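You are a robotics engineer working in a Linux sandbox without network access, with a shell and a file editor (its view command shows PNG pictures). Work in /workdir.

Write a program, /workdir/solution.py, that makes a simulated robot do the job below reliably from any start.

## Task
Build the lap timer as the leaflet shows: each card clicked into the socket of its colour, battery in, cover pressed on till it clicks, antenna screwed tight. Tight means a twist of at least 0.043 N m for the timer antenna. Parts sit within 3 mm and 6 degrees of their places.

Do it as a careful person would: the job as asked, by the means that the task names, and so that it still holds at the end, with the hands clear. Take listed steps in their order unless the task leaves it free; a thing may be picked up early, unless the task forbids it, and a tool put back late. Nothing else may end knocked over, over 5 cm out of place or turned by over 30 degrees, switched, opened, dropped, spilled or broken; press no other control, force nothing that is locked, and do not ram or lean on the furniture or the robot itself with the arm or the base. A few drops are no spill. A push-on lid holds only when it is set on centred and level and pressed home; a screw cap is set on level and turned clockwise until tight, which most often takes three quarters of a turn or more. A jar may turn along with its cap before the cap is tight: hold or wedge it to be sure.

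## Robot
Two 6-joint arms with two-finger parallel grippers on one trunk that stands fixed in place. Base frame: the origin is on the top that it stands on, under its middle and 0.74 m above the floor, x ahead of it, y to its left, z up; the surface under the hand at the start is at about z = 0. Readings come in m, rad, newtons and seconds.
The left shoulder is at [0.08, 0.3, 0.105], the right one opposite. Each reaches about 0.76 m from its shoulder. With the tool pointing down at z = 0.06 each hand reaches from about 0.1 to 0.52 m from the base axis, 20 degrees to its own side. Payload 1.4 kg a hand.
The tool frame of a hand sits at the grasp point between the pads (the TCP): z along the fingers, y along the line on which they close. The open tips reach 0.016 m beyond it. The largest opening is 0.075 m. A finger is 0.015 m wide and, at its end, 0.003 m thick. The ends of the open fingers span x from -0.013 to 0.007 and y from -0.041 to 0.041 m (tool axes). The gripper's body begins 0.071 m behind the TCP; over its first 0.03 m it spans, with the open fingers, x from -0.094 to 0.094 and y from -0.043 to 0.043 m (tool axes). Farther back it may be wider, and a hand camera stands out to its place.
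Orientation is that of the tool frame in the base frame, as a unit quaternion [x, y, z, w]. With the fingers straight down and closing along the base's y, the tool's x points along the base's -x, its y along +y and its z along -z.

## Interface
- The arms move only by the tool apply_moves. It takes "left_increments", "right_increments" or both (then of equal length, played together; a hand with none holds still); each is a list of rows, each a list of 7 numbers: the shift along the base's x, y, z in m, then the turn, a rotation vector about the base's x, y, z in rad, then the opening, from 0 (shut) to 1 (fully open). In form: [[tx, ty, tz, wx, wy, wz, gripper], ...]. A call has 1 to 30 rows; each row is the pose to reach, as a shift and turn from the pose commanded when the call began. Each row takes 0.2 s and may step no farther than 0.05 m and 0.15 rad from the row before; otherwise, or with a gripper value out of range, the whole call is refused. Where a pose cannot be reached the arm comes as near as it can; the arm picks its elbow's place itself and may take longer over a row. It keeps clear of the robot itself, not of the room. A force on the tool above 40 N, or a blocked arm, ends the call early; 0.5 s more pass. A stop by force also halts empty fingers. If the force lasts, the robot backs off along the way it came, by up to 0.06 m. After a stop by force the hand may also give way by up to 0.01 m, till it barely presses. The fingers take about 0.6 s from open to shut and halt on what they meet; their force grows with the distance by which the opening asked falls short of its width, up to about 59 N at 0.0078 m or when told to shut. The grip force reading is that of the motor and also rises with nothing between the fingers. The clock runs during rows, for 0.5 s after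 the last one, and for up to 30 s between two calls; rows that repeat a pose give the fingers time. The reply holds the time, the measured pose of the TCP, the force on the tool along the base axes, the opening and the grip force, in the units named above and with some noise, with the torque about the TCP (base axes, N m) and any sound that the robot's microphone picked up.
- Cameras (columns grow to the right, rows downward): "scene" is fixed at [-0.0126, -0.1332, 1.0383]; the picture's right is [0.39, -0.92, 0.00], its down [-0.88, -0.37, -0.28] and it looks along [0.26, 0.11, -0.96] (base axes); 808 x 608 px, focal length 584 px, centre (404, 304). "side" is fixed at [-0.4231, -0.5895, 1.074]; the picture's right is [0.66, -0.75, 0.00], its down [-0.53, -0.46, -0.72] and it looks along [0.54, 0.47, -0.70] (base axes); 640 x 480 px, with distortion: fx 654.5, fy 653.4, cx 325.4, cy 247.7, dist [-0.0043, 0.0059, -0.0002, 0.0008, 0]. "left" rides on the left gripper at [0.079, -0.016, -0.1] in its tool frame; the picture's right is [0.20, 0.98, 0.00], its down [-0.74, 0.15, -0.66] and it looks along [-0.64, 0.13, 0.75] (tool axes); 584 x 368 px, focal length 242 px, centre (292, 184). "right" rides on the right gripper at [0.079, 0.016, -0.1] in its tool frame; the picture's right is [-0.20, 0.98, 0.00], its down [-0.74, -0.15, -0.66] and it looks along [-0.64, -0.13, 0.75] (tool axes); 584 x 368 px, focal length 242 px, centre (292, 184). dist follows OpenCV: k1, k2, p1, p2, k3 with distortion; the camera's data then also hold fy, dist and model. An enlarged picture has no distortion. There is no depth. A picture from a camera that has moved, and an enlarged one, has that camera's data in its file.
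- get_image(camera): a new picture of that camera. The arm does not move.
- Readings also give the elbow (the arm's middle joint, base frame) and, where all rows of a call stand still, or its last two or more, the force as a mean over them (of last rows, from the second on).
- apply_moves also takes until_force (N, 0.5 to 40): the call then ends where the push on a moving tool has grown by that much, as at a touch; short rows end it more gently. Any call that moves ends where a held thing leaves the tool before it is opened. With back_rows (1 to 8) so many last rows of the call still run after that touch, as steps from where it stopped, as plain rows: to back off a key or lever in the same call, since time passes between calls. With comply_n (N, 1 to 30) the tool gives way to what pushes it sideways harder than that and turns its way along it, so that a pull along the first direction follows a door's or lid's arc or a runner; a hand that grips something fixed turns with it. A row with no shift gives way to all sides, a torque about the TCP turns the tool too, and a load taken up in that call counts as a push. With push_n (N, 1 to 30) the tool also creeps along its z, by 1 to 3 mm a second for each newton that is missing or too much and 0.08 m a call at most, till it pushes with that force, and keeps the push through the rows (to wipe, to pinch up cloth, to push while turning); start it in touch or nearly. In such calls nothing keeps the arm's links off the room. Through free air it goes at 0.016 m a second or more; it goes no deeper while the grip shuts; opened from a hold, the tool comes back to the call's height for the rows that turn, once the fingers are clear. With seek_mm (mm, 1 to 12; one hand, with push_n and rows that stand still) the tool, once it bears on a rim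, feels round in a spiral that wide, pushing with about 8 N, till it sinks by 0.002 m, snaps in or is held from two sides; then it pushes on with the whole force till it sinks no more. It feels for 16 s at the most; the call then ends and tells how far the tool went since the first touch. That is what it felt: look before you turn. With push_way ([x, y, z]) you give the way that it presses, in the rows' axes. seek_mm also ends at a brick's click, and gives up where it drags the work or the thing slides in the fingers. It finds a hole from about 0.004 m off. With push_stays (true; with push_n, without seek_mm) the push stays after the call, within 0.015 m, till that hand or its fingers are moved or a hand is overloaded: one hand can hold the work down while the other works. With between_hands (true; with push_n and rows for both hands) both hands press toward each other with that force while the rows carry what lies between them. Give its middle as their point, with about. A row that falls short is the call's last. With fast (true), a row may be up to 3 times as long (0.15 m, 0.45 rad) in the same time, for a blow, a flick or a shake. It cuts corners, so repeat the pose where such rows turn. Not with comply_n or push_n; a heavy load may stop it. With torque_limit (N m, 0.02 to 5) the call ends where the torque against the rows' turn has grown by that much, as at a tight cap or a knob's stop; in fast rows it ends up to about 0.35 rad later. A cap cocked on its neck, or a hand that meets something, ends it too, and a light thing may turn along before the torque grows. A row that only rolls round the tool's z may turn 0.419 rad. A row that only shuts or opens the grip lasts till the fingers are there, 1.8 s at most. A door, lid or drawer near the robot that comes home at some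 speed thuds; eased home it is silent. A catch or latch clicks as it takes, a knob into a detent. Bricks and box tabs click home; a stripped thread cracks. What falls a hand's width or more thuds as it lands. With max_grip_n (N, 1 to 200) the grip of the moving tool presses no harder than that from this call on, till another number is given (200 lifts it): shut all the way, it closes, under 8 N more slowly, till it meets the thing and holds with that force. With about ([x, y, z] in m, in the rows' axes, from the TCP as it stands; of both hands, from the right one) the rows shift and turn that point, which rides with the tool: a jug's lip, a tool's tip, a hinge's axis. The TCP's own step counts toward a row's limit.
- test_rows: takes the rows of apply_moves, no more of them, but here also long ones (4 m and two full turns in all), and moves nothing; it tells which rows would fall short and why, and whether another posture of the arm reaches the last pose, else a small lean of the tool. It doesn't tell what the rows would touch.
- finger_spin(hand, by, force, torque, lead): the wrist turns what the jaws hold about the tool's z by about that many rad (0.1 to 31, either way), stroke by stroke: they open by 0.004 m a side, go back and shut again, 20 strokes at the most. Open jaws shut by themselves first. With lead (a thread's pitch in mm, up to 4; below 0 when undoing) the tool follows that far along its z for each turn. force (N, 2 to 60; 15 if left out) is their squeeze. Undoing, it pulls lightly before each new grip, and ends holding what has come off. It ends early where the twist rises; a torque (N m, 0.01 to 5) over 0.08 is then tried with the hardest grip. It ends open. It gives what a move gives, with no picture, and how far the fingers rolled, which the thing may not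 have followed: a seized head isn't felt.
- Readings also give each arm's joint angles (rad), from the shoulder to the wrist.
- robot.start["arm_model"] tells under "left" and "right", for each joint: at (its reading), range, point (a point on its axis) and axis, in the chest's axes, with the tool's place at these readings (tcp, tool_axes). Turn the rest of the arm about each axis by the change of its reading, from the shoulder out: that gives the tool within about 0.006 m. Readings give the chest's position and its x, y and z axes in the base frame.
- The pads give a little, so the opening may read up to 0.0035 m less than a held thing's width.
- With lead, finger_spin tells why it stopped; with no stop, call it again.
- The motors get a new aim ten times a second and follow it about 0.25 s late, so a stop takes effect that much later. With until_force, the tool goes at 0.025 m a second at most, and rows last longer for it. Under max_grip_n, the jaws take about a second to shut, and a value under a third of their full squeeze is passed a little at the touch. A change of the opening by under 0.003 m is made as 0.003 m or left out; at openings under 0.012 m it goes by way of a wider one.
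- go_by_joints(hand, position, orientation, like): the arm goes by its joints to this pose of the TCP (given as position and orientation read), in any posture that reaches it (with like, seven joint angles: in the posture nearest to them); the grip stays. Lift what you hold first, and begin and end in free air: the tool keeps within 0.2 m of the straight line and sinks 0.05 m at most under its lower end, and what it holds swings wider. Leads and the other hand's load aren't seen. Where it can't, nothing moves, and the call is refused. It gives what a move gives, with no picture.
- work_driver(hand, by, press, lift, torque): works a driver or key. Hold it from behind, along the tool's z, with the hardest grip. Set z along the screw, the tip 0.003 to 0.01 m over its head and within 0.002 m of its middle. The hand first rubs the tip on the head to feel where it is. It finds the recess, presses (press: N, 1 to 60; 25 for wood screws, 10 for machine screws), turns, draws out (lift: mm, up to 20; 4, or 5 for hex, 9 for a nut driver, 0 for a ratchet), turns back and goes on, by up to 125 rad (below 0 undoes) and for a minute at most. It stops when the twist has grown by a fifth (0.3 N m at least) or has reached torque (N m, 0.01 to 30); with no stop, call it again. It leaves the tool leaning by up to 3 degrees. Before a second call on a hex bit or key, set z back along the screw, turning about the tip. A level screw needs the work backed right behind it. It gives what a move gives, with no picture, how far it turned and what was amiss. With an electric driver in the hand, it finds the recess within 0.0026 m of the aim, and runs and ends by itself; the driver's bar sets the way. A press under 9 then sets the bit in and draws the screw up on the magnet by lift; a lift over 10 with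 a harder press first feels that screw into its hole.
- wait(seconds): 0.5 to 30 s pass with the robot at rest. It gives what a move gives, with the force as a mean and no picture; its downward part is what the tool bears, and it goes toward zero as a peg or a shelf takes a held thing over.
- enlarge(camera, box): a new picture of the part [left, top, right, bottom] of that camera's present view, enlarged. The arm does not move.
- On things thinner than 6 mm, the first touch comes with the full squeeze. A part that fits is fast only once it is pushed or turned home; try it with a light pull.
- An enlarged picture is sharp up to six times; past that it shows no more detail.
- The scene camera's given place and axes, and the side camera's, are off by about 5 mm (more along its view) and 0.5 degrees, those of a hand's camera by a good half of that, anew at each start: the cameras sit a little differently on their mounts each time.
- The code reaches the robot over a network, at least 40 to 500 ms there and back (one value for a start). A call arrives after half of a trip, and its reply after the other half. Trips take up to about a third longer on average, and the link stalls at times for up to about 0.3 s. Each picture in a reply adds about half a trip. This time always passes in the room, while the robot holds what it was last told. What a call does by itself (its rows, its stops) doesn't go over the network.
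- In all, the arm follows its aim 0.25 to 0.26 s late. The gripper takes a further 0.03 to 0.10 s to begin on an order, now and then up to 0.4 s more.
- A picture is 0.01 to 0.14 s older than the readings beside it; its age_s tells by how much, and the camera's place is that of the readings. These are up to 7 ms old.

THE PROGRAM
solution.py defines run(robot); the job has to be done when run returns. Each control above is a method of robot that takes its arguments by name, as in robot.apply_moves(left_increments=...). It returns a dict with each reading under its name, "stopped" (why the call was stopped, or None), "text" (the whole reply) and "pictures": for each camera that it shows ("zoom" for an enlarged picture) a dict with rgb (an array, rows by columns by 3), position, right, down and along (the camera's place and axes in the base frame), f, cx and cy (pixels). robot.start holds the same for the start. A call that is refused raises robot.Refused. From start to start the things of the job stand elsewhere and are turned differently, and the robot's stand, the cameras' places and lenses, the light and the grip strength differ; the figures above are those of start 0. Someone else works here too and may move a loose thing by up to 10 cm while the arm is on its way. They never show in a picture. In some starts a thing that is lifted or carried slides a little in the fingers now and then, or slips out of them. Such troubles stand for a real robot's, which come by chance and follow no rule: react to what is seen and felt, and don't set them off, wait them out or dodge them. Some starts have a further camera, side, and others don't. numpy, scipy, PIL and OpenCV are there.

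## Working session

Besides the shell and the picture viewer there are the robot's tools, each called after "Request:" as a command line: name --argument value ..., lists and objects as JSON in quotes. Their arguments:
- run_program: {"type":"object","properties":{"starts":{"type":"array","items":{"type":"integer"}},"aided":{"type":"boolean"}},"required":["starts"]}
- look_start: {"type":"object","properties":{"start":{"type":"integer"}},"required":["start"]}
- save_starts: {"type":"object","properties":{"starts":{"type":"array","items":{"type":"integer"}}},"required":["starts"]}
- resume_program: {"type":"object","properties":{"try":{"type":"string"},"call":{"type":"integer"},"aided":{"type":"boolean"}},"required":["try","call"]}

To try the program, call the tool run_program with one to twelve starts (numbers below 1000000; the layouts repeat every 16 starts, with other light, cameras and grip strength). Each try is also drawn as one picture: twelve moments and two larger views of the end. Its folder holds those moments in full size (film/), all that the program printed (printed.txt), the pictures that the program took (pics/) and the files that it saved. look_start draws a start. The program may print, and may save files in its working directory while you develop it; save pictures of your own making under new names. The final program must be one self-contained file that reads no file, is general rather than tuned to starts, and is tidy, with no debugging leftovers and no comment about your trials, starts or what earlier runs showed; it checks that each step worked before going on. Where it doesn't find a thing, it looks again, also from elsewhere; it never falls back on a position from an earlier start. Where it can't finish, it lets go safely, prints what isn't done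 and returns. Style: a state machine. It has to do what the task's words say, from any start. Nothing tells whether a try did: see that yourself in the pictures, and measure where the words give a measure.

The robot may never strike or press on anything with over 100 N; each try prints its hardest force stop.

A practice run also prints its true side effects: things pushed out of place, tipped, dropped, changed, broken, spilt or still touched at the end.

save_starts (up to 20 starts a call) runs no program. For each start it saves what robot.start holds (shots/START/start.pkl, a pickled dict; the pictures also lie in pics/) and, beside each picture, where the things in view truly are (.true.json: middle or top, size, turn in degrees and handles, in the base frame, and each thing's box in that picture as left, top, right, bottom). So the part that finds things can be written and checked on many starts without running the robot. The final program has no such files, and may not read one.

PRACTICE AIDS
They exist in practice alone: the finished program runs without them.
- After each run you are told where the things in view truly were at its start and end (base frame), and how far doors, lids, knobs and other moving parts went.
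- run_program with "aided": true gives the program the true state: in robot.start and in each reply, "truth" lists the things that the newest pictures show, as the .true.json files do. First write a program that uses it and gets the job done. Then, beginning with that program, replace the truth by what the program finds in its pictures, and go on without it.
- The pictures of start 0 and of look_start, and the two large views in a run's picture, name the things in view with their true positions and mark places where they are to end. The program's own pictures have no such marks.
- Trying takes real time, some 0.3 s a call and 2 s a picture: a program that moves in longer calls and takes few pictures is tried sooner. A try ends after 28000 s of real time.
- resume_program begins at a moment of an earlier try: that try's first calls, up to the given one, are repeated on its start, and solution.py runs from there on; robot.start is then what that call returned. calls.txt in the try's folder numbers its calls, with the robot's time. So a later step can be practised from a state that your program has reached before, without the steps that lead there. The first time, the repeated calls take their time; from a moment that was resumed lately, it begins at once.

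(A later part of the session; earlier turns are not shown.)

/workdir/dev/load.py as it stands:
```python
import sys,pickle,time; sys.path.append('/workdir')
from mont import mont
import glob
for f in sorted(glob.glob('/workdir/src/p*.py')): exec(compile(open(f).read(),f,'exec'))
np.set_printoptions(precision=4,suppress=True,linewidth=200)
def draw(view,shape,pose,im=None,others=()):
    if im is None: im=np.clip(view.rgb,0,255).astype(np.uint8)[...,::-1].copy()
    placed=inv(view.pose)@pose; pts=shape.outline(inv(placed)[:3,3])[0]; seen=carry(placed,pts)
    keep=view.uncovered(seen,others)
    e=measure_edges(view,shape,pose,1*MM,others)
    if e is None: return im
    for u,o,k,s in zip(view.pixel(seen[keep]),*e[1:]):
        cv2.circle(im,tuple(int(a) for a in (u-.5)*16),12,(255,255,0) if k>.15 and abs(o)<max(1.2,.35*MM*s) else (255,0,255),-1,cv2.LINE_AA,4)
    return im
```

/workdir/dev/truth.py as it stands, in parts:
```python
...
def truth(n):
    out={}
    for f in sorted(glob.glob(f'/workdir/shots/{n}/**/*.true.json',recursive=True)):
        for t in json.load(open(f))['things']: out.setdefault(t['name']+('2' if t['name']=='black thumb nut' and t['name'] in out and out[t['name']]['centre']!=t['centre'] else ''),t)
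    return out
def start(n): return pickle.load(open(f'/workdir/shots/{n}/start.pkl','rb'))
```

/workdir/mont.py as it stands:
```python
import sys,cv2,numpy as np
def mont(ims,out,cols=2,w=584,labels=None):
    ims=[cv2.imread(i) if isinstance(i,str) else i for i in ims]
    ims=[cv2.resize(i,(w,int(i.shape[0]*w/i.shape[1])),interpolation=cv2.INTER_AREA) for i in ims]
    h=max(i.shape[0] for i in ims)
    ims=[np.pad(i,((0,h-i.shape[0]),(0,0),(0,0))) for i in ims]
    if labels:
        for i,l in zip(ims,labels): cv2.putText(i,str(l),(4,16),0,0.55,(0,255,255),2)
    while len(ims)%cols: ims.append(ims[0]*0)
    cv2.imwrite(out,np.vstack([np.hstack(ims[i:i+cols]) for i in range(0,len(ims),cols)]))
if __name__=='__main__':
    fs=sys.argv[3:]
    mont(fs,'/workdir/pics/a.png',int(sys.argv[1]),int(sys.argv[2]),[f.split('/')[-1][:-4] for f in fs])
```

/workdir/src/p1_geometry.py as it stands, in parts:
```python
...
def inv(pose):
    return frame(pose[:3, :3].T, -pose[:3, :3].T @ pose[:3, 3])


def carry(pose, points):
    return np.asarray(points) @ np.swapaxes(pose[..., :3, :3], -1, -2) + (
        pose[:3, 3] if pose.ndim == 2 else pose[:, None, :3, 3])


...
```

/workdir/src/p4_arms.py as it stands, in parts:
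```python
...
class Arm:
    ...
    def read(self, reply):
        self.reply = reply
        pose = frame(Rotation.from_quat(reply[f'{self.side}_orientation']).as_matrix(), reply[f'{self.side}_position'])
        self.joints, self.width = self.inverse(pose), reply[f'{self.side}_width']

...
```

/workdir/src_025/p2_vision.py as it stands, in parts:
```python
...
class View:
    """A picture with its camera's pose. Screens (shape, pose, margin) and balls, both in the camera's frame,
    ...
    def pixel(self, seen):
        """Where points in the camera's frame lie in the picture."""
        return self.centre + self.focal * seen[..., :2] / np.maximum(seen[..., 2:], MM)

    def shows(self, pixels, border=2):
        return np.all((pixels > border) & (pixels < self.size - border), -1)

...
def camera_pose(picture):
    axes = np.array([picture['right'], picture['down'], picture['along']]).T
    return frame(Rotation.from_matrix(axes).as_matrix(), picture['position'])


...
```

```bash
cd /workdir; cat src/p7*.py
```

```text
# --------------------------------------------------------------------------------------------- job

State = enum.Enum('State', 'SURVEY CALIBRATE CHOOSE FIND APPROACH NUDGE GRASP LAY_DOWN HAND_OVER '
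                           'ALIGN PRESS SET_ON SCREW UNSCREW CHECK RECOVER FINISH')
MOST_VISITS = 10  # to any one state for any one part
TIGHTENING = .1  # N m, with a good margin over what counts as tight
LEAST_SCREWING = 10  # rad; an antenna that gets tight sooner is cross-threaded


class Job:
    """The state machine. Each state is the method of its name and returns the next state."""

    def __init__(self, robot):
        self.robot = robot
        self.timer, self.holder = make_timer(), make_holder()
        self.parts = [make_card(colour) for colour in CARD_COLOURS] + [make_battery(), make_cover(), make_antenna()]
        self.things = [self.timer, self.holder, *self.parts]
        self.arms = self.left, self.right = [Arm(robot, side, self.things) for side in ('left', 'right')]
        self.left.other, self.right.other = self.right, self.left
        self.eyes = Eyes(robot, self.arms, self.timer, self.things)
        self.planner = Planner(self.left, self.right, self.timer, self.things)
        self.part = self.grip = self.seat = self.failed = None
        self.visits, self.rolled, self.felt_home = Counter(), 0, False

    def run(self, state=State.SURVEY):
        while state is not State.FINISH and self.visits[state, self.part] < MOST_VISITS:
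            self.visits[state, self.part] += 1
            try:
                state = getattr(self, state.name.lower())()
            except (Trouble, self.robot.Refused, ValueError, ArithmeticError) as trouble:
                print(f'Trying again, as {trouble}.')
                self.failed, state = self.failed if state is State.RECOVER else state, State.RECOVER
        self.finish()

    # Getting to know the bench

    def survey(self):
        """Folds the arms away and finds everything on the bench."""
        if self.eyes.overview is None:
            for arm in self.arms:
                arm.play(arm.spaced([arm.joints, arm.joints - (0, .14, 0, 0, 0, 0), REST], .04))
        self.eyes.look_over()
        if self.eyes.find([self.timer], thorough=False):
            raise Trouble('the timer is not in sight')
        self.eyes.anchor_fixed()
        self.eyes.look_over()
        self.eyes.find_obstacles()
        self.eyes.find([self.holder, *self.parts], thorough=False)
        return State.CALIBRATE

    def calibrate(self):
        self.eyes.calibrate()
        return State.CHOOSE

    def choose(self):
        """Takes the next part in the leaflet's order, and follows any that have been moved."""
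        waiting = [part for part in self.parts if not part.fitted]
        if not waiting:
            return State.FINISH
        self.part = waiting[0]
        moved = self.eyes.look_over([part for part in waiting if part.pose is not None])
        for part in moved:
            part.pose = None
        self.eyes.find(moved, thorough=False)
        return State.FIND if self.part.pose is None else State.APPROACH

    def find(self):
        """Looks for the part from everywhere. If it is not seen, it may not be lying as it should."""
        if self.eyes.find([self.part]):
            self.part.fallen = True
            raise Trouble(f'the {self.part.name} is not in sight')
        return State.APPROACH

    # Picking up

    def approach(self):
        """Brings a hand over the part and sees from there how it lies."""
        part = self.part
        for arm in self.arms:
            arm.correction = arm.stand
        grip = self.grip = self.planner.best_grip(part)
        for _ in range(4):
            arm = grip.arm
            arm.other.rest()
            over, arm.opening = overlook(grip)
            arm.travel(arm.solve([over], spare=0)[0])
            seen = self.eyes.examine(self.eyes.on[arm], part, part.pose, 15 * MM)
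            if seen.quality < .5:
                self.planner.avoid(grip)
                return State.FIND
            drift = seen.pose[:3, 3] - part.pose[:3, 3]
            trusted = np.array([np.linalg.norm(drift[:2]) < 15 * MM] * 2 + [abs(drift[Z]) < 9 * MM])
            local = frame(origin=-drift * trusted)
            part.pose, arm.correction = local @ seen.pose, local @ arm.correction
            grip = self.grip = self.planner.best_grip(part)
            distance, angle = apart(arm.tool, overlook(grip)[0])
            if grip.arm is arm and distance < 15 * MM and angle < 15 * DEG:
                return State.GRASP if grip.sweep is None else State.NUDGE
        raise Trouble(f'there is no steady view of the {part.name}')

    def come_down(self):
        grip, arm = self.grip, self.grip.arm
        arm.opening = grip.opening
        arm.settle(shift(z=self.part.bite + 8) @ grip.tool, 2.5 * MM)
        arm.glide(shift(z=1.5) @ grip.tool)
        arm.settle(grip.tool, 1.2 * MM)

    def nudge(self):
        """Pushes the part along the bench to where a hand can get at it."""
        grip, arm = self.grip, self.grip.arm
        arm.grip(grip.opening)
        self.come_down()
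        arm.glide(frame(origin=grip.sweep) @ grip.tool, step=4 * MM)
        back = frame(origin=.9 * grip.sweep) @ grip.tool
        arm.glide(back, shift(z=HOVER) @ back)
        self.part.pose = frame(origin=grip.sweep) @ self.part.pose
        self.planner.avoid(grip)
        return State.FIND

    def grasp(self):
        """Comes down, closes on the part and lifts it."""
        part, grip, arm = self.part, self.grip, self.grip.arm
        self.come_down()
        arm.grip(0, max_grip_n=part.squeeze)
        if abs(arm.width - grip.width + MM) > 4 * MM:
            part.fallen = True
            raise Trouble(f'the {arm.side} hand missed the {part.name}')
        arm.held, arm.in_hand, arm.held_width = part, grip.in_hand, grip.width
        arm.glide(shift(z=HOVER) @ grip.tool)
        self.eyes.measure_held(arm)
        arm.correction = arm.stand
        return self.onward(arm) if grip.direct else State.LAY_DOWN

    def onward(self, arm):
        return State.HAND_OVER if arm is self.right else State.ALIGN

    def lay_down(self):
        """Sets the part down where the proper hand can take it."""
        arm, part = self.left if self.left.held else self.right, self.part
        arm.other.rest()
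        tool = self.planner.free_place(arm)
        arm.travel(arm.solve([shift(z=HOVER) @ tool])[0])
        self.eyes.measure_held(arm)
        tool = shift(z=.5 - carry(tool @ arm.in_hand, surface(arm.held))[:, Z].min() / MM) @ tool
        arm.glide(shift(z=2) @ tool)
        with contextlib.suppress(Blocked):
            arm.settle(tool, 1.5 * MM)
        self.let_go(arm, 7 * MM)
        arm.glide(arm.tool @ shift(z=-20), shift(z=20) @ arm.tool @ shift(z=-20))
        part.fallen = part.pose[Z, Z] < .95
        part.pose = None if part.fallen else levelled(part.pose, part.height)
        return State.FIND if part.fallen else State.APPROACH

    @staticmethod
    def let_go(arm, gap):
        arm.held.pose, arm.held = arm.tool @ arm.in_hand, None
        arm.grip(arm.held_width + 2 * gap)

    def hand_over(self):
        """The left hand takes a card by its faces, or a fallen antenna by its knob, from the right hand."""
        left, right, part = self.left, self.right, self.part
        hold = self.planner.taking_for(part)
        width = np.abs(hold[:3, Y]) @ (part.high - part.low)
        left.rest()
        giving, taking = self.planner.meeting(hold)
        right.travel(giving)
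        left.opening = width + 15 * MM
        left.travel(taking)
        self.eyes.measure_held(right)
        pose = right.tool @ right.in_hand
        for standoff in (22, 0):
            view = self.eyes.on[left].look(surroundings(part, pose, 14 * MM))
            seen = fit([view], part.shape, pose, (3, 3, 3, 1, 1, 1), enough=.6)
            pose = seen.pose if seen.quality > .3 else pose
            left.settle(pose @ hold @ shift(z=-standoff), 3 * MM if standoff else MM)
        left.grip(0, max_grip_n=200 if part.kind == 'card' else part.squeeze)
        if abs(left.width - width + MM) > 4 * MM:
            raise Trouble(f'the left hand missed the {part.name}')
        self.let_go(right, 8 * MM)
        left.held, left.in_hand, left.held_width = part, inv(hold), width
        right.glide(right.tool @ shift(z=-STANDOFF))
        left.glide(left.tool @ shift(z=-20))
        self.eyes.measure_held(left)
        return State.ALIGN

    # Fitting

    def over_seat(self, height):
        """The left tool's pose that holds the part so many mm above its seat."""
        return shift(z=height) @ self.seat @ inv(self.left.in_hand)

    def height(self):
        """How many mm the part in the left hand is above its seat."""
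        return ((self.left.tool @ self.left.in_hand)[Z, 3] - self.seat[Z, 3]) / MM

    def check_hold(self):
        if not self.planner.is_direct(self.left, self.part, self.left.in_hand):
            raise Trouble(f'the {self.part.name} has slid too far in the fingers')

    def align(self):
        """Holds the part just over its seat, as seen from both hands."""
        part, left, right = self.part, self.left, self.right
        self.seat = self.planner.seat_for(part, left.in_hand)
        if self.seat is None:
            return State.LAY_DOWN
        distance, angle = apart(left.tool, self.over_seat(lead_in(part)))
        if distance > 15 * MM or angle > 10 * DEG:
            right.rest()
            left.travel(left.solve([self.over_seat(lead_in(part))], spare=0)[0])
            lookout = self.planner.lookout(part, self.seat)
            if lookout is not None:
                right.travel(lookout)
        self.eyes.measure_held(left)
        self.check_hold()
        left.settle(self.over_seat(lead_in(part) - 5), 4 * MM)
        left.glide(self.over_seat(part.engage + 7))
        for _ in range(4):
            seen = self.eyes.measure_at_timer(part, left.tool @ left.in_hand)
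            if seen.quality < .35:
                raise Trouble(f'the {part.name} is not seen in the hand')
            left.in_hand = inv(left.tool) @ seen.pose
            self.check_hold()
            distance, angle = apart(seen.pose, shift(z=part.engage + 5) @ self.seat)
            if distance < 3.5 * MM and angle < 2 * DEG:
                left.settle(self.over_seat(part.engage + 2), .5 * MM, left.in_hand)
                return State.SET_ON if part.kind == 'antenna' else State.PRESS
            left.settle(self.over_seat(part.engage + 5), 1.5 * MM)
        raise Trouble(f'the {part.name} does not line up')

    def press(self):
        """Pushes the part home, and lets go of it there."""
        part, left = self.part, self.left
        left.heard = ''
        tucks = self.planner.tucks(part, self.seat) if part.tuck else []
        if tucks:
            way = tucks[(self.visits[State.PRESS, part] - 1) % len(tucks)]
            left.settle(way[0], MM, left.in_hand)
            if left.glide(*way[1:], step=MM):
                raise Trouble(f'the {part.name} could not be tucked in')
            log('   tucked', six(inv(self.seat) @ left.tool @ left.in_hand), left.reply['left_force'])
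        left.glide(self.over_seat(0), step=2 * MM)
        log('   down', six(inv(self.seat) @ left.tool @ left.in_hand), left.reply['left_force'])
        if part.kind == 'battery' and self.height() > part.engage - 2:
            raise Trouble('the battery stands on the rim of its bay')
        for more, options in [(0, {}), (7, {})] + [(7, {'seek_mm': 3})] * (part.kind == 'card'):
            left.push(part.push + more, **options)
            log('   pushed', more, options, six(inv(self.seat) @ left.tool @ left.in_hand), left.reply['left_force'])
            self.felt_home = self.height() < 2.5 and ('snap' in left.heard or 'click' in left.heard)
            if self.felt_home or part.kind == 'battery' and self.height() < 2.5:
                break
        height = self.height()
        left.ease_off()
        log('   eased', six(inv(self.seat) @ left.tool @ left.in_hand), left.reply['left_force'])
        if not self.felt_home and height > (2.5 if part.kind == 'battery' else 0):
            raise Trouble(f'the {part.name} did not go home')
        self.let_go(left, 4 * MM)
        log('   opened', six(inv(self.seat) @ left.tool @ left.in_hand), left.reply['left_force'])
        left.glide(shift(z=35) @ left.tool)
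        return State.CHECK

    def set_on(self):
        """Lowers the antenna over its stud."""
        left = self.left
        left.glide(self.over_seat(0), step=2 * MM)
        left.push(self.part.push, rows=5)
        log('   pushed', six(inv(self.seat) @ left.tool @ left.in_hand), left.reply['left_force'])
        if self.height() > self.part.engage - 1.3:
            raise Trouble('the antenna did not go over its stud')
        self.rolled = 0
        return State.SCREW

    def spin(self, **options):
        """Spins the antenna with the left fingers, from a fresh hold unless they have one. Gives the reply."""
        left = self.left
        if not left.held:
            left.grip(40 * MM)
            left.regain_aim()
            left.settle(self.over_seat(2), 2 * MM)
        left.held, self.part.pose = None, self.seat
        reply = self.robot.finger_spin(hand='left', force=20, **options)
        left.take(reply, freely=False)
        log('   spun', six(inv(self.seat) @ left.tool @ left.in_hand), reply['left_force'], reply['left_torque'], reply['left_width'])
        return reply

    def screw(self):
        """Spins the antenna on until the twist stalls the fingers twice."""
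        left, stalls = self.left, 0
        for _ in range(12):
            reply = self.spin(by=4.5, torque=TIGHTENING, lead=1)
            self.rolled += reply['fingers rolled']
            stalls = stalls + 1 if 'twist' in (reply['stopped'] or '') and reply['fingers rolled'] < .7 else 0
            if stalls == 2:
                break
        if stalls < 2 or self.rolled < LEAST_SCREWING:
            return State.UNSCREW
        self.felt_home = True
        left.grip(40 * MM)
        left.regain_aim()
        left.glide(shift(z=35) @ left.tool)
        return State.CHECK

    def unscrew(self):
        """Takes off an antenna that has jammed early, or that turns without getting tight."""
        part, left = self.part, self.left
        self.spin(by=-min(self.rolled, 20) - 4, lead=-1)
        left.grip(0, max_grip_n=part.squeeze)
        left.regain_aim()
        if left.width < left.held_width / 2:
            part.pose, part.fallen = None, True
            self.withdraw(left)
            return State.FIND
        left.held = part
        left.glide(shift(z=15) @ left.tool)
        self.eyes.measure_held(left)
        return State.ALIGN

    def check(self):
        """Sees that the part sits in its place. If it does not, it is taken up again."""
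        part = self.part
        seen = self.eyes.measure_at_timer(part, self.seat)
        log('   check', seen.quality, six(inv(self.seat) @ seen.pose))
        distance, angle = apart(self.seat, seen.pose)
        in_place = distance < (5 if self.felt_home else 3) * MM and angle < 5.5 * DEG
        if in_place if seen.quality > .3 else self.felt_home:
            part.pose, part.fitted = self.seat, True
            return State.CHOOSE
        part.pose, part.fallen = seen.pose, True
        return State.APPROACH if seen.quality > .3 else State.FIND

    # When things go wrong

    def recover(self):
        """Draws the hands back and picks the job up again from what they hold."""
        if self.part is None or self.failed in (State.SCREW, State.UNSCREW, State.CHECK):
            return self.failed
        if self.failed in (State.APPROACH, State.NUDGE, State.GRASP) and self.grip:
            self.planner.avoid(self.grip)
        for arm in self.arms:
            self.withdraw(arm)
        holder = next((arm for arm in self.arms if arm.held), None)
        if holder is None:
            return State.CHOOSE if self.part.fitted else State.FIND
        fit_to_go_on = self.planner.is_direct(holder, self.part, holder.in_hand) and self.failed is not State.LAY_DOWN
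        return self.onward(holder) if fit_to_go_on and self.visits[self.onward(holder), self.part] % 3 else State.LAY_DOWN

    def withdraw(self, arm):
        """Opens an empty hand, and backs a hand away from whatever it is at."""
        if not arm.held and arm.opening == 0:
            arm.grip(min(arm.width + 16 * MM, FULL_OPENING))
        if arm.clearance(arm.joints) < 15 * MM:
            way = shift(z=30) @ arm.tool if arm.tool[Z, Z] < -.9 else arm.tool @ shift(z=-STANDOFF)
            if arm.solve([way], spare=.01) is not None:
                arm.glide(way)

    def finish(self):
        """Leaves the hands empty and clear, and tells what is not done."""
        for arm in sorted(self.arms, key=lambda arm: not arm.held):
            with contextlib.suppress(Trouble, self.robot.Refused):
                self.withdraw(arm)
                if arm.held:
                    self.lay_down()
            with contextlib.suppress(Trouble, self.robot.Refused):
                arm.rest()
        missing = [part.name for part in self.parts if not part.fitted]
        print('Not fitted: ' + ', '.join(missing) + '.' if missing else 'The lap timer is built.')


def run(robot):
    Job(robot).run()
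```

```bash
cd /workdir; ls runs/026_start39 | head -20; head -60 runs/026_start39/log.txt | cut -c1-260; cat dev/show.py
```

```text
calls.txt
film
film.png
first.pkl
fits.pkl
log.txt
pics
plays.pkl
printed.txt
solution.py
state0000SURVEY.pkl
state0022CALIBRATE.pkl
state0056CHOOSE.pkl
state0058APPROACH.pkl
state0062GRASP.pkl
state0067HAND_OVER.pkl
state0079ALIGN.pkl
state0091PRESS.pkl
state0097CHECK.pkl
state0099CHOOSE.pkl
SURVEY  call=0 t=0 real=2
      fit#0 [3] timer q 0.25 n 238 moved [ 0.   0.7  0.7 -0.   0.2  0.3] at [234.3 282.5   2.7] 0.9s
      fit#1 [3] timer q 0.73 n 686 moved [ 0.5 -0.6  2.3 -0.1 -0.4  0.3] at [234.4 282.    4.3] 0.8s
      fit#2 [4] timer q 0.26 n 246 moved [ 0.6  0.1  0.4 -0.   0.1  0.3] at [234.3 282.6   2.4] 1.0s
      fit#3 [4] timer q 0.76 n 711 moved [-0.1 -0.   2.  -0.  -0.4  0.3] at [234.4 282.1   4. ] 0.4s
      fit#4 [5] timer q 0.22 n 193 moved [ 2.7 -0.5 -3.6 -0.2  0.3 -0.1] at [257.4 284.7  -1.6] 1.3s
      fit#5 [5] timer q 0.78 n 683 moved [-4.9  2.  -6.4  0.4 -0.1 -0. ] at [258.9 286.9  -4.4] 0.9s
      fit#6 [8] holder q 0.98 n 98 moved [  3.7  -3.  -10.    0.1  -0.1  -1.6] at [364. 297. -10.] 0.1s
      fit#7 [9] red card q 0.99 n 154 moved [-0.7 -0.4 -7.4  0.2  2.6  7.7] at [259.3 -16.5  -1.9] 0.1s
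      fit#8 [10] yellow card q 0.99 n 135 moved [-0.9  1.2 -3.9 -0.2 -0.4 -7.2] at [416.5 140.4   1.6] 0.1s
      fit#9 [11] green card q 0.98 n 153 moved [-0.2  0.1 -0.9 -0.4 15.5  1.9] at [183.2 299.9   4.6] 0.1s
      fit#10 [12] blue card q 1.00 n 156 moved [  0.3  -1.  -10.3  -6.3  -0.7  -4.4] at [391.7 -17.2  -4.8] 0.2s
      fit#11 [13] white card q 0.98 n 169 moved [-0.3 -0.3 -3.6  0.3  2.5 -1.9] at [389.3  49.3   1.9] 0.2s
      fit#12 [14] battery q 0.76 n 146 moved [ 0.5  0.1 -5.3  0.8  0.1  0.5] at [104.   -5.8   5.7] 3.8s
      fit#13 [15] cover q 0.68 n 208 moved [14.7  0.5  0.2  0.2 -0.3 -1.8] at [235.3  84.8  18.7] 4.3s
      fit#14 [16] cover q 0.16 n 54 moved [-11.3  -9.2   2.4  -0.3  -1.3   8.3] at [337.4  72.   20.9] 5.8s
      fit#15 [17] cover q 0.16 n 55 moved [ 1.9 -8.9 -4.3 -3.4 -9.4 -7.1] at [256.9 153.9  14.2] 3.6s
      fit#16 [18] cover q 0.39 n 116 moved [-16.3  -0.7  -0.8   0.4  -1.1  -1.7] at [200.3  89.2  17.7] 3.3s
      fit#17 [19] cover q 0.04 n 14 moved [-0.1 -0.7 -0.4 -0.5  0.   0.2] at [338.5 129.5  18.1] 3.2s
      fit#18 [20] antenna q 0.82 n 107 moved [-0.4 -1.7 -0.9  1.1  0.2  1.2] at [333.2 384.3  44.1] 3.6s
  things [('timer', [234, 282, 2, -90]), ('holder', [363, 293, 0, 108]), ('red card', [260, -17, 6, -52]), ('yellow card', [416, 139, 5, -67]), ('green card', [184, 298, 9, 167]), ('blue card', [391, -18, 7, 116]), ('white card', [389, 49, 6, 178]), ('battery'
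CALIBRATE  call=22 t=6 real=137
      fit#19 [22, 21] other q 0.98 n 383 moved [-0.3 -0.3 -0.6 -0.2  0.2  0.1] at [-0.3 -0.3 -0.6] 0.1s
      fit#20 [23] timer q 0.70 n 469 moved [ 2.7 -2.8  5.3  0.6 -0.9 -0.6] at [251.7 291.7   7.3] 0.2s
      fit#21 [24] timer q 0.75 n 631 moved [ 1.6  0.6 -2.3 -0.1 -0.7 -0.6] at [230.  282.8  -0.3] 0.2s
      fit#22 [25] timer q 0.72 n 543 moved [ 1.2  0.5 -0.1 -0.5 -0.1  0.1] at [232.4 283.3   1.9] 0.2s
      fit#23 [26] timer q 0.74 n 480 moved [ 1.7 -1.1 -0.7 -0.   0.3 -0. ] at [235.8 282.8   1.3] 0.1s
      fit#24 [27] timer q 0.78 n 497 moved [ 0.2  0.5  0.6 -0.6 -0.2 -0.2] at [234.9 281.7   2.6] 0.3s
      fit#25 [28] timer q 0.74 n 562 moved [-0.2 -0.5 -1.3 -0.4 -0.2 -0.2] at [233.8 279.7   0.7] 0.2s
      fit#26 [29] timer q 0.70 n 430 moved [-0.2 -0.9  0.4  0.5  0.1  0.2] at [235.9 282.2   2.4] 0.4s
      fit#27 [31, 30] other q 0.90 n 346 moved [ 2.9  0.1 -4.2  0.1  0.1  0. ] at [ 2.9  0.1 -4.2] 0.0s
      fit#28 [32] timer q 0.77 n 663 moved [-15.7   0.  -17.1  -3.6  -4.2   0.6] at [249.9 270.2 -15.1] 0.2s
      fit#29 [33] timer q 0.77 n 668 moved [ 6.5 -0.6  4.5  0.  -0.1  0.6] at [233.8 277.9   6.5] 0.2s
      fit#30 [34] timer q 0.83 n 409 moved [17.8  0.3  5.1 -0.1  0.7 -0. ] at [234.8 281.7   7.1] 0.1s
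      fit#31 [35] timer q 0.75 n 618 moved [ 2.8 -0.7  1.5  0.1 -0.2 -0.1] at [236.2 284.2   3.5] 0.1s
      fit#32 [36] timer q 0.74 n 609 moved [-3.3  0.7 -4.2 -0.3 -0.4 -0.7] at [237.5 282.8  -2.2] 0.6s
      fit#33 [37] timer q 0.77 n 746 moved [-0.5 -0.5  0.5 -0.4 -0.5  0. ] at [233.8 282.5   2.5] 0.2s
      fit#34 [38] timer q 0.67 n 562 moved [-20.2 -10.5 -30.2  -3.7  -3.3  -0.2] at [218.7 267.1 -28.2] 0.4s
  offsets [(array([ 0.1,  0. , -0.7,  0.9,  1.5, -1.1]), array([ -9. , -13.7,  -4.6,  -0.1,  -0.5,   0.1])), (array([-0.7,  0.7,  1.1, -6.2, -2.5, -1.5]), array([-31.6,  -7.8,   0.6,  -0.5,  -1.1,  -0.5]))] timer [234.4 282.    2.    0.   -0.  -89.7]
CHOOSE  call=56 t=110 real=224
APPROACH red card call=58 t=116 real=230
    grip plan right score 9.9 direct True open 0.044 tilt 0 [ 0.263 -0.022  0.017] None
      fit#35 [40] red card q 1.00 n 156 moved [-0.3  0.4 -0.7  0.1  0.8 -7.4] at [256.6 -17.8   4.8] 0.1s
    grip plan right score 9.9 direct True open 0.044 tilt 0 [ 0.263 -0.022  0.017] None
GRASP red card call=62 t=121 real=238
    grip right 0 -> 0.0293 27.4
      fit#36 [41] red card q 1.00 n 125 moved [-0.6  0.5 -0.7 -0.3  0.9  0. ] at [259.8 -17.2  43. ] 0.1s
HAND_OVER red card call=67 t=130 real=248
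      fit#37 [42] red card q 0.69 n 86 moved [-0.1  0.1  0.1  0.2  0.   0.1] at [305.1 -24.8  61.4] 0.6s
      fit#38 [43] red card q 0.70 n 57 moved [ 0.7 -0.8  2.7 -1.1 -0.4  0.1] at [306.  -27.5  62.1] 0.0s
      fit#39 [44] red card q 0.74 n 51 moved [ 0.8  0.7 -0.5 -0.5  0.  -0. ] at [306.8 -26.9  61.8] 0.0s
    grip left 0 -> 0.0099 60.1
    grip right 0.046 -> 0.0462 0.1
      fit#40 [45] red card q 0.82 n 40 moved [ 0.6  1.7 -0.5  0.1  0.1  2.4] at [292.7 -24.4  72.6] 0.5s
ALIGN red card call=79 t=150 real=279
      fit#41 [46] red card q 0.69 n 34 moved [ 0.3  0.2 -0.1  0.  -0.  -1.5] at [233.1 347.7  83.7] 0.6s
      fit#42 [47] timer q 0.68 n 251 moved [-0.8  0.7 -0.8  0.2  0.3 -0.1] at [235.1 282.8   1.2] 0.3s
      fit#43 [48] timer q 0.65 n 215 moved [-1.1  0.3 -0.8 -0.   0.4  0.1] at [234.7 283.1   1.2] 0.2s
      fit#44 [47, 48] red card q 0.63 n 90 moved [-0.5 -0.4  0.1 -0.3 -0.1 -0.5] at [231.4 347.9  51.2] 1.1s
      fit#45 [49] timer q 0.67 n 246 moved [ 0.3  0.7  0.1  0.1  0.1 -0.2] at [235.1 281.7   2.1] 0.5s
# usage: show.py run fit#... : draws fits on their views
exec(open('/workdir/dev/load.py').read())
SH={t.name:t.shape for t in [make_timer(),make_holder(),make_battery(),make_cover(),make_antenna()]+[make_card(c) for c in CARD_COLOURS]}
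def loadview(run,vid,pose=None):
    d=pickle.load(open(f'{run}/v{vid:03d}.pkl','rb')); pic=dict(d['pic'],rgb=cv2.imread(f'{run}/v{vid:03d}.png')[...,::-1])
    scr=[]
    if d['screens']:
        for p,m in d['screens']:
            w=min(d['hands'],key=lambda h:apart(inv(d['pose'])@h[1],p)[0])[0]; scr.append((hand_shape(w),p,m))
    return View(pic,d['gains'],d['pose'] if pose is None else pose,scr,d.get('balls',np.zeros((0,4))))
def loadfit(run,k):
    f=pickle.load(open(f'{run}/fits.pkl','rb'))[k]
    return f,[loadview(run,v,p) for v,p,_ in f['views']]
if __name__=='__main__':
    run=glob.glob('/workdir/runs/*'+sys.argv[1])[-1]; ims=[]
    for k in sys.argv[2:]:
        if k[0]=='v': ims.append(cv2.imread(f'{run}/v{int(k[1:]):03d}.png')); continue
        f,views=loadfit(run,int(k))
        for v in views: ims.append(draw(v,SH[f['name']],f['result'][0],others=[(SH[n],p) for n,p in f['others']]))
    mont(ims,'/workdir/pics/a.png',min(len(ims),2) if len(ims)<5 else 3,584 if len(ims)<5 else 480)
```

```bash
cd /workdir; cat dev/load.py dev/truth.py; ls dev shots/39 shots/39/pics
```

```text
import sys,pickle,time; sys.path.append('/workdir')
from mont import mont
import glob
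for f in sorted(glob.glob('/workdir/src/p*.py')): exec(compile(open(f).read(),f,'exec'))
np.set_printoptions(precision=4,suppress=True,linewidth=200)
def draw(view,shape,pose,im=None,others=()):
    if im is None: im=np.clip(view.rgb,0,255).astype(np.uint8)[...,::-1].copy()
    placed=inv(view.pose)@pose; pts=shape.outline(inv(placed)[:3,3])[0]; seen=carry(placed,pts)
    keep=view.uncovered(seen,others)
    e=measure_edges(view,shape,pose,1*MM,others)
    if e is None: return im
    for u,o,k,s in zip(view.pixel(seen[keep]),*e[1:]):
        cv2.circle(im,tuple(int(a) for a in (u-.5)*16),12,(255,255,0) if k>.15 and abs(o)<max(1.2,.35*MM*s) else (255,0,255),-1,cv2.LINE_AA,4)
    return im
import json,glob,pickle
def truth(n):
    out={}
    for f in sorted(glob.glob(f'/workdir/shots/{n}/**/*.true.json',recursive=True)):
        for t in json.load(open(f))['things']: out.setdefault(t['name']+('2' if t['name']=='black thumb nut' and t['name'] in out and out[t['name']]['centre']!=t['centre'] else ''),t)
    return out
def start(n): return pickle.load(open(f'/workdir/shots/{n}/start.pkl','rb'))
dev:
a.txt
a1.py
a2.py
b.txt
b1.py
base0.py
blue.py
blue2.py
blue3.py
bundle.py
c1.py
cal1.py
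cal2.py
debug.py
e1.py
e2.py
e3.py
e4.py
e5.py
exp.py
f1.py
f2.py
finger.pkl
h1.py
k1.py
lag.py
last_solution.py
leaf.py
load.py
o1.py
orc.pkl
orc.py
orc2.py
orc3.py
orc4.py
orc5.py
orc6.py
orc7.py
pl1.out
pl1.py
pl2.py
pl3.py
plays.py
pole.py
poses.pkl
rect.py
refit.py
s1.py
s1a.txt
s1b.txt
sc1.py
show.py
sink.py
sub.py
swing.py
t1.py
t2.py
t3.py
timer.pkl
timers.pkl
truth.py
vis0.py
wb.py
x1.py
x2.py
x3.py

shots/39:
pics
start.pkl

shots/39/pics:
000_left.json
000_left.png
000_left.true.json
000_right.json
000_right.png
000_right.true.json
000_scene.json
000_scene.png
000_scene.true.json
000_side.json
000_side.png
000_side.true.json
```

```bash
cd /workdir; python3 dev/show.py 026_start39 v1 v2 v6 v7; grep things runs/026_start39/log.txt | tr ')' '\n' | head -30; python3 - <<'E'
exec(open('dev/truth.py').read())
for k,t in truth(39).items(): print(k,{a:b for a,b in t.items() if a not in('name','box')})
E
```

```text
  things [('timer', [234, 282, 2, -90]
, ('holder', [363, 293, 0, 108]
, ('red card', [260, -17, 6, -52]
, ('yellow card', [416, 139, 5, -67]
, ('green card', [184, 298, 9, 167]
, ('blue card', [391, -18, 7, 116]
, ('white card', [389, 49, 6, 178]
, ('battery', [105, -6, 11, 45]
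, ('cover', [235, 85, 18, 173]
, ('antenna', [333, 386, 41, 1]
, ('leaflet', [464, 150, 0, -3]
]
timer battery {'centre': [0.114, 0.003, 0.011], 'size': [0.046, 0.024, 0.022], 'yaw': 45.0, 'tilt': 0, 'foot_top_z': [0.0, 0.022]}
red receiver card {'centre': [0.271, -0.011, 0.006], 'size': [0.011, 0.03, 0.034], 'yaw': -53.0, 'tilt': 90, 'foot_top_z': [0.0, 0.011]}
yellow receiver card {'centre': [0.427, 0.144, 0.006], 'size': [0.011, 0.03, 0.034], 'yaw': -67.0, 'tilt': 90, 'foot_top_z': [0.0, 0.011]}
green receiver card {'centre': [0.191, 0.308, 0.008], 'size': [0.011, 0.03, 0.034], 'yaw': 169.0, 'tilt': 75, 'foot_top_z': [-0.002, 0.018]}
blue receiver card {'centre': [0.398, -0.007, 0.006], 'size': [0.011, 0.03, 0.034], 'yaw': -65.0, 'tilt': 90, 'foot_top_z': [0.0, 0.011]}
white controller card {'centre': [0.394, 0.057, 0.006], 'size': [0.011, 0.037, 0.034], 'yaw': 178.0, 'tilt': 90, 'foot_top_z': [0.0, 0.011]}
timer cover {'centre': [0.238, 0.095, 0.019], 'size': [0.198, 0.054, 0.037], 'yaw': -7.0, 'tilt': 0, 'foot_top_z': [0.0, 0.037]}
timer antenna {'centre': [0.344, 0.393, 0.045], 'size': [0.017, 0.016, 0.082], 'yaw': -72.0, 'tilt': 0, 'foot_top_z': [0.004, 0.086]}
card holder {'centre': [0.374, 0.301, 0.007], 'size': [0.224, 0.052, 0.013], 'yaw': -72.0, 'tilt': 0, 'foot_top_z': [0.0, 0.013]}
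black thumb nut {'centre': [0.275, -0.32, 0.11], 'size': [0.021, 0.02, 0.012], 'yaw': -90.0, 'tilt': 0, 'foot_top_z': [0.104, 0.116]}
propeller guard {'centre': [0.275, -0.238, 0.111], 'size': [0.182, 0.137, 0.022], 'yaw': -90.0, 'tilt': 0, 'foot_top_z': [0.1, 0.122]}
black thumb nut2 {'centre': [0.275, -0.156, 0.11], 'size': [0.021, 0.02, 0.012], 'yaw': -90.0, 'tilt': 0, 'foot_top_z': [0.104, 0.116]}
thrust rig leaflet {'centre': [0.574, -0.37, 0.133], 'size': [0.42, 0.193, 0.265], 'yaw': -90.0, 'tilt': 0, 'foot_top_z': [0.0, 0.265]}
lap timer leaflet {'centre': [0.572, 0.158, 0.133], 'size': [0.42, 0.193, 0.265], 'yaw': -93.0, 'tilt': 0, 'foot_top_z': [0.0, 0.265]}
scrap tray {'centre': [0.34, -0.56, 0.015], 'size': [0.17, 0.11, 0.03], 'yaw': -90.0, 'tilt': 0, 'foot_top_z': [0.0, 0.03]}
```

View /workdir/pics/a.png

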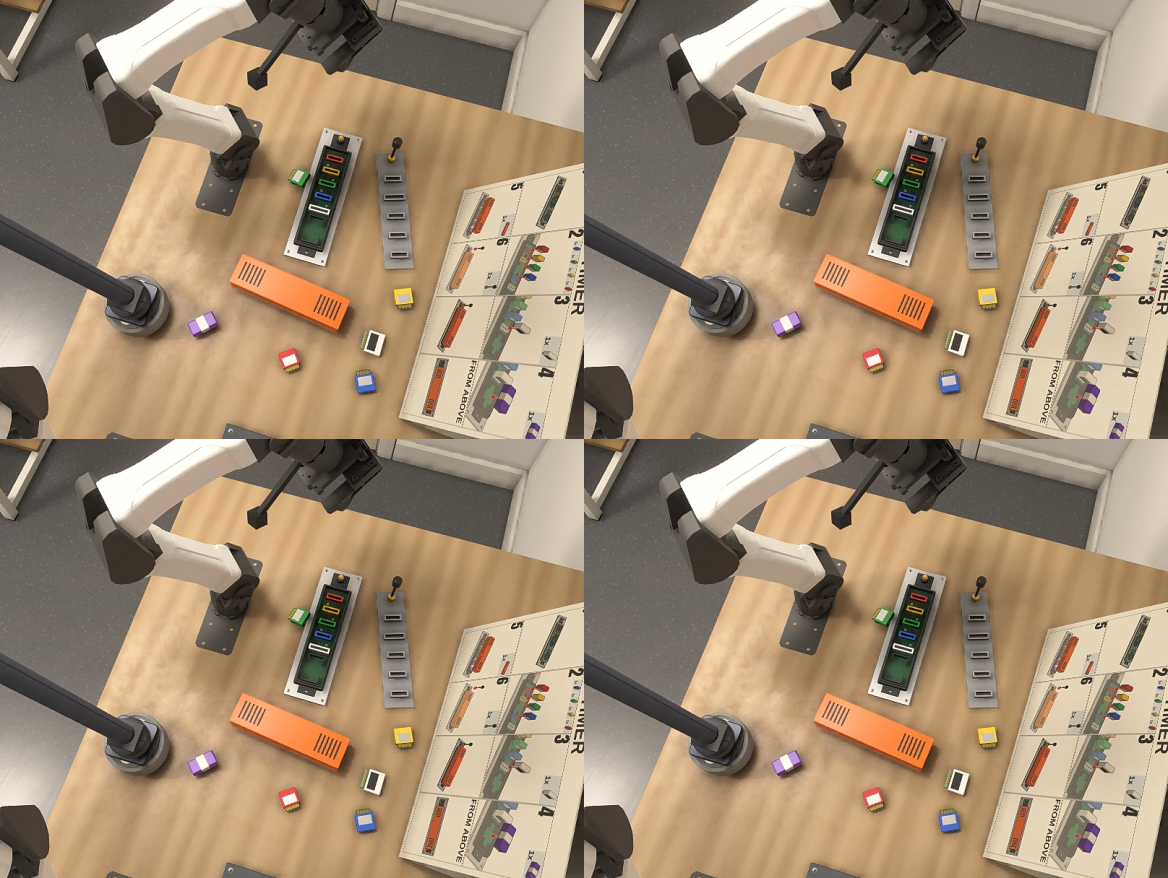

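```bash
cd /workdir; python3 - <<'E'
exec(open('dev/load.py').read()); exec(open('dev/truth.py').read())
for n in range(56):
    s=start(n); p=s['pictures']['scene']; T=truth(n)
    v=View(p,np.ones(3),camera_pose(p))
    def vis(v,pt): return int(v.shows(v.pixel(carry(inv(v.pose),np.array([pt]))))[0])
    g=T.get('propeller guard',{}).get('centre'); l=T.get('thrust rig leaflet',{}).get('centre'); tr=T.get('scrap tray',{}).get('centre')
    sd=s['pictures'].get('side'); 
    vs=sd and View(sd,np.ones(3),camera_pose(sd))
    print(n,np.round(p['position'],2),np.round(p['right'],2),np.round(p['along'],2),round(p['f']),p['rgb'].shape[:2],'rig',g,g and vis(v,g),'side',sd and (g and vis(vs,g)),'leaf',l and l[:2],l and vis(v,(l[0]-.1,l[1],0)),'tray',tr and tr[:2])
E
```

```text
0 [-0.01 -0.13  1.04] [ 0.39 -0.92  0.  ] [ 0.26  0.11 -0.96] 584 (608, 808) rig [0.325, -0.388, 0.111] 1 side 1 leaf [0.624, -0.52] 1 tray None
1 [-0.13 -0.18  1.34] [ 0.59 -0.8   0.  ] [ 0.24  0.18 -0.95] 835 (608, 808) rig [0.225, -0.388, 0.111] 1 side 1 leaf [0.524, -0.52] 1 tray [0.29, -0.71]
2 [-0.15  0.03  1.06] [ 0.06 -1.    0.  ] [ 0.3   0.02 -0.96] 749 (608, 808) rig [0.225, -0.288, 0.11] 1 side 1 leaf [0.524, -0.42] 1 tray None
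3 [0.36 0.37 1.45] [-0.86  0.52  0.  ] [-0.08 -0.13 -0.99] 835 (608, 808) rig [0.275, -0.238, 0.111] 1 side 1 leaf [0.574, -0.37] 1 tray None
4 [-0.26  0.03  1.31] [-0.07 -1.    0.  ] [ 0.36 -0.03 -0.93] 835 (608, 808) rig [0.325, -0.388, 0.111] 1 side 1 leaf [0.624, -0.52] 1 tray None
5 [-0.01  0.13  1.05] [-0.5  -0.87  0.  ] [ 0.21 -0.12 -0.97] 777 (608, 808) rig [0.225, -0.388, 0.111] 1 side 0 leaf [0.524, -0.52] 1 tray [0.29, -0.71]
6 [ 0.12 -0.01  1.05] [ 0.32 -0.95  0.  ] [ 0.08  0.03 -1.  ] 529 (608, 808) rig [0.325, -0.388, 0.111] 1 side 1 leaf [0.624, -0.52] 1 tray None
7 [ 0.24 -0.03  1.05] [ 0.99 -0.16  0.  ] [ 0.02  0.12 -0.99] 640 (608, 808) rig [0.275, -0.238, 0.111] 1 side 1 leaf [0.574, -0.37] 1 tray [0.34, -0.56]
8 [-0.09 -0.3   1.3 ] [ 0.72 -0.69  0.  ] [ 0.29  0.31 -0.91] 835 (608, 808) rig [0.275, -0.338, 0.111] 1 side 1 leaf [0.574, -0.47] 1 tray [0.34, -0.66]
9 [-0.06  0.16  0.94] [-0.52 -0.86  0.  ] [ 0.3  -0.18 -0.94] 722 (608, 808) rig [0.225, -0.388, 0.111] 1 side 1 leaf [0.524, -0.52] 1 tray [0.29, -0.71]
10 [-0.04 -0.21  0.98] [ 0.76 -0.65  0.  ] [ 0.25  0.29 -0.92] 798 (608, 808) rig [0.225, -0.388, 0.111] 1 side 1 leaf [0.524, -0.52] 0 tray [0.29, -0.71]
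11 [-0.08 -0.06  1.02] [ 0.49 -0.87  0.  ] [ 0.25  0.14 -0.96] 689 (608, 808) rig [0.225, -0.388, 0.111] 1 side 1 leaf [0.524, -0.52] 0 tray None
12 [ 0.06 -0.07  1.02] [ 0.13 -0.99  0.  ] [ 0.19  0.02 -0.98] 586 (608, 808) rig [0.325, -0.388, 0.111] 1 side 1 leaf [0.624, -0.52] 1 tray [0.39, -0.71]
13 [ 0.09 -0.1   1.01] [ 0.38 -0.92  0.  ] [ 0.18  0.07 -0.98] 575 (608, 808) rig [0.325, -0.388, 0.111] 1 side 1 leaf [0.624, -0.52] 1 tray None
14 [0.33 0.25 1.05] [-0.86  0.51  0.  ] [-0.06 -0.1  -0.99] 658 (608, 808) rig [0.325, -0.288, 0.111] 1 side 0 leaf [0.624, -0.42] 1 tray [0.39, -0.61]
15 [ 0.23 -0.06  1.08] [ 1.   -0.08  0.  ] [ 0.01  0.15 -0.99] 526 (608, 808) rig [0.275, -0.238, 0.111] 1 side 1 leaf [0.574, -0.37] 1 tray None
16 [ 0.09 -0.13  1.06] [ 0.61 -0.8   0.  ] [ 0.18  0.14 -0.97] 580 (608, 808) rig [0.325, -0.388, 0.111] 1 side 1 leaf [0.624, -0.52] 1 tray None
17 [-0.12 -0.14  0.98] [ 0.53 -0.85  0.  ] [ 0.32  0.2  -0.93] 738 (608, 808) rig [0.225, -0.388, 0.111] 1 side 1 leaf [0.524, -0.52] 0 tray None
18 [-0.32 -0.14  1.35] [ 0.5  -0.87  0.  ] [ 0.34  0.19 -0.92] 835 (608, 808) rig [0.225, -0.288, 0.11] 1 side 1 leaf [0.524, -0.42] 1 tray None
19 [ 0.32 -0.2   1.08] [0.88 0.47 0.  ] [-0.2   0.37 -0.91] 818 (608, 808) rig [0.275, -0.238, 0.111] 0 side 1 leaf [0.574, -0.37] 0 tray [0.34, -0.56]
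20 [-0.13  0.02  0.99] [-0.03 -1.    0.  ] [ 0.35 -0.01 -0.94] 683 (608, 808) rig [0.325, -0.388, 0.111] 1 side 1 leaf [0.624, -0.52] 1 tray None
21 [-0.08 -0.04  1.05] [-0.12 -0.99  0.  ] [ 0.21 -0.03 -0.98] 606 (608, 808) rig [0.225, -0.388, 0.111] 1 side 1 leaf [0.524, -0.52] 1 tray None
22 [-0.06  0.08  1.01] [-0.21 -0.98  0.  ] [ 0.38 -0.08 -0.92] 835 (608, 808) rig [0.325, -0.388, 0.111] 1 side 0 leaf [0.624, -0.52] 1 tray [0.39, -0.71]
23 [-0.12 -0.16  1.35] [ 0.53 -0.85  0.  ] [ 0.25  0.16 -0.95] 835 (608, 808) rig [0.275, -0.238, 0.111] 1 side 1 leaf [0.574, -0.37] 1 tray [0.34, -0.56]
24 [-0.18 -0.09  1.31] [ 0.28 -0.96  0.  ] [ 0.37  0.11 -0.92] 835 (608, 808) rig [0.275, -0.338, 0.111] 1 side 1 leaf [0.574, -0.47] 1 tray None
25 [-0.09 -0.11  0.94] [ 0.37 -0.93  0.  ] [ 0.38  0.15 -0.91] 835 (608, 808) rig [0.225, -0.388, 0.111] 1 side 1 leaf [0.524, -0.52] 0 tray [0.29, -0.71]
26 [-0.07 -0.2   0.97] [ 0.68 -0.73  0.  ] [ 0.29  0.27 -0.92] 769 (608, 808) rig [0.225, -0.388, 0.111] 1 side 1 leaf [0.524, -0.52] 0 tray None
27 [-0.08 -0.17  1.  ] [ 0.68 -0.73  0.  ] [ 0.28  0.26 -0.92] 635 (608, 808) rig [0.225, -0.388, 0.111] 1 side 1 leaf [0.524, -0.52] 1 tray None
28 [ 0.01 -0.12  1.01] [ 0.33 -0.95  0.  ] [ 0.25  0.09 -0.96] 647 (608, 808) rig [0.325, -0.388, 0.111] 1 side 1 leaf [0.624, -0.52] 1 tray None
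29 [-0.02 -0.13  1.34] [ 0.36 -0.93  0.  ] [ 0.22  0.08 -0.97] 835 (608, 808) rig [0.325, -0.388, 0.111] 1 side 1 leaf [0.624, -0.52] 1 tray [0.39, -0.71]
30 [0.35 0.24 1.4 ] [-0.79  0.61  0.  ] [-0.06 -0.08 -1.  ] 835 (608, 808) rig [0.325, -0.288, 0.111] 1 side 1 leaf [0.624, -0.42] 1 tray None
31 [ 0.23 -0.09  1.08] [ 0.99 -0.1   0.  ] [ 0.02  0.17 -0.99] 529 (608, 808) rig [0.275, -0.238, 0.111] 1 side 1 leaf [0.574, -0.37] 1 tray [0.34, -0.56]
32 [0.   0.07 1.05] [ 0.01 -1.    0.  ] [ 0.26  0.   -0.97] 545 (608, 808) rig [0.325, -0.388, 0.111] 1 side 0 leaf [0.624, -0.52] 1 tray [0.39, -0.71]
33 [-0.02 -0.    1.02] [ 0.25 -0.97  0.  ] [ 0.25  0.06 -0.97] 803 (608, 808) rig [0.225, -0.388, 0.111] 1 side 1 leaf [0.524, -0.52] 0 tray [0.29, -0.71]
34 [-0.01 -0.03  1.08] [ 0.26 -0.97  0.  ] [ 0.16  0.04 -0.99] 639 (608, 808) rig [0.225, -0.288, 0.11] 1 side 1 leaf [0.524, -0.42] 1 tray None
35 [0.18 0.21 1.14] [-0.82 -0.57  0.  ] [ 0.03 -0.04 -1.  ] 520 (608, 808) rig [0.275, -0.238, 0.111] 1 side 1 leaf [0.574, -0.37] 1 tray None
36 [-0.13  0.04  0.99] [-0.1 -1.   0. ] [ 0.46 -0.05 -0.89] 835 (608, 808) rig [0.325, -0.388, 0.111] 1 side 1 leaf [0.624, -0.52] 1 tray None
37 [-0.    0.04  1.06] [ 0.01 -1.    0.  ] [ 0.2   0.   -0.98] 835 (608, 808) rig [0.225, -0.388, 0.111] 1 side 1 leaf [0.524, -0.52] 0 tray None
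38 [0.06 0.1  1.04] [-0.64 -0.76  0.  ] [ 0.19 -0.16 -0.97] 751 (608, 808) rig [0.325, -0.388, 0.111] 1 side 0 leaf [0.624, -0.52] 1 tray [0.39, -0.71]
39 [ 0.3  -0.12  1.03] [0.96 0.29 0.  ] [-0.1   0.31 -0.95] 835 (608, 808) rig [0.275, -0.238, 0.111] 0 side 1 leaf [0.574, -0.37] 0 tray [0.34, -0.56]
40 [ 0.06 -0.24  0.97] [ 0.87 -0.5   0.  ] [ 0.21  0.36 -0.91] 819 (608, 808) rig [0.275, -0.338, 0.111] 0 side 1 leaf [0.574, -0.47] 0 tray None
41 [ 0.03 -0.    0.99] [-0.02 -1.    0.  ] [ 0.18 -0.   -0.98] 748 (608, 808) rig [0.225, -0.388, 0.111] 1 side 1 leaf [0.524, -0.52] 1 tray [0.29, -0.71]
42 [ 0.02 -0.03  1.02] [ 0.06 -1.    0.  ] [ 0.19  0.01 -0.98] 692 (608, 808) rig [0.225, -0.388, 0.111] 1 side 1 leaf [0.524, -0.52] 1 tray None
43 [-0.01 -0.    1.04] [ 0.1  -0.99  0.  ] [ 0.19  0.02 -0.98] 733 (608, 808) rig [0.225, -0.388, 0.111] 1 side 1 leaf [0.524, -0.52] 1 tray None
44 [-0.04 -0.05  1.  ] [ 0.1 -1.   0. ] [ 0.34  0.03 -0.94] 835 (608, 808) rig [0.325, -0.388, 0.111] 1 side 1 leaf [0.624, -0.52] 1 tray None
45 [ 0.14 -0.12  1.01] [ 0.72 -0.7   0.  ] [ 0.15  0.16 -0.98] 602 (608, 808) rig [0.325, -0.388, 0.111] 1 side 1 leaf [0.624, -0.52] 1 tray None
46 [ 0.39 -0.37  1.31] [0.98 0.19 0.  ] [-0.08  0.4  -0.91] 835 (608, 808) rig [0.325, -0.288, 0.111] 1 side 1 leaf [0.624, -0.42] 0 tray None
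47 [ 0.36 -0.18  1.03] [0.85 0.52 0.  ] [-0.2   0.33 -0.92] 788 (608, 808) rig [0.275, -0.238, 0.111] 0 side 1 leaf [0.574, -0.37] 0 tray None
48 [-0.11 -0.05  1.02] [ 0.14 -0.99  0.  ] [ 0.33  0.04 -0.94] 627 (608, 808) rig [0.325, -0.388, 0.111] 1 side 1 leaf [0.624, -0.52] 1 tray None
49 [-0.16 -0.04  0.98] [ 0.26 -0.96  0.  ] [ 0.41  0.11 -0.91] 828 (608, 808) rig [0.225, -0.388, 0.111] 0 side 1 leaf [0.524, -0.52] 0 tray None
50 [-0.04 -0.08  1.07] [ 0.44 -0.9   0.  ] [ 0.2   0.1  -0.97] 611 (608, 808) rig [0.225, -0.288, 0.11] 1 side 1 leaf [0.524, -0.42] 1 tray None
51 [0.26 0.23 1.49] [-0.88  0.48  0.  ] [-0.05 -0.1  -0.99] 736 (608, 808) rig [0.275, -0.238, 0.111] 1 side 1 leaf [0.574, -0.37] 1 tray [0.34, -0.56]
52 [ 0.07 -0.13  1.03] [ 0.48 -0.88  0.  ] [ 0.14  0.08 -0.99] 557 (608, 808) rig [0.325, -0.388, 0.111] 1 side 1 leaf [0.624, -0.52] 1 tray None
53 [-0.09 -0.    1.04] [-0.1  -0.99  0.  ] [ 0.2  -0.02 -0.98] 642 (608, 808) rig [0.225, -0.388, 0.111] 1 side 1 leaf [0.524, -0.52] 1 tray None
54 [ 0.11 -0.07  1.05] [ 0.15 -0.99  0.  ] [ 0.11  0.02 -0.99] 557 (608, 808) rig [0.325, -0.388, 0.111] 1 side 1 leaf [0.624, -0.52] 1 tray None
55 [ 0.04 -0.02  1.05] [ 0.46 -0.89  0.  ] [ 0.23  0.12 -0.97] 756 (608, 808) rig [0.275, -0.238, 0.111] 1 side 1 leaf [0.574, -0.37] 1 tray [0.34, -0.56]
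```

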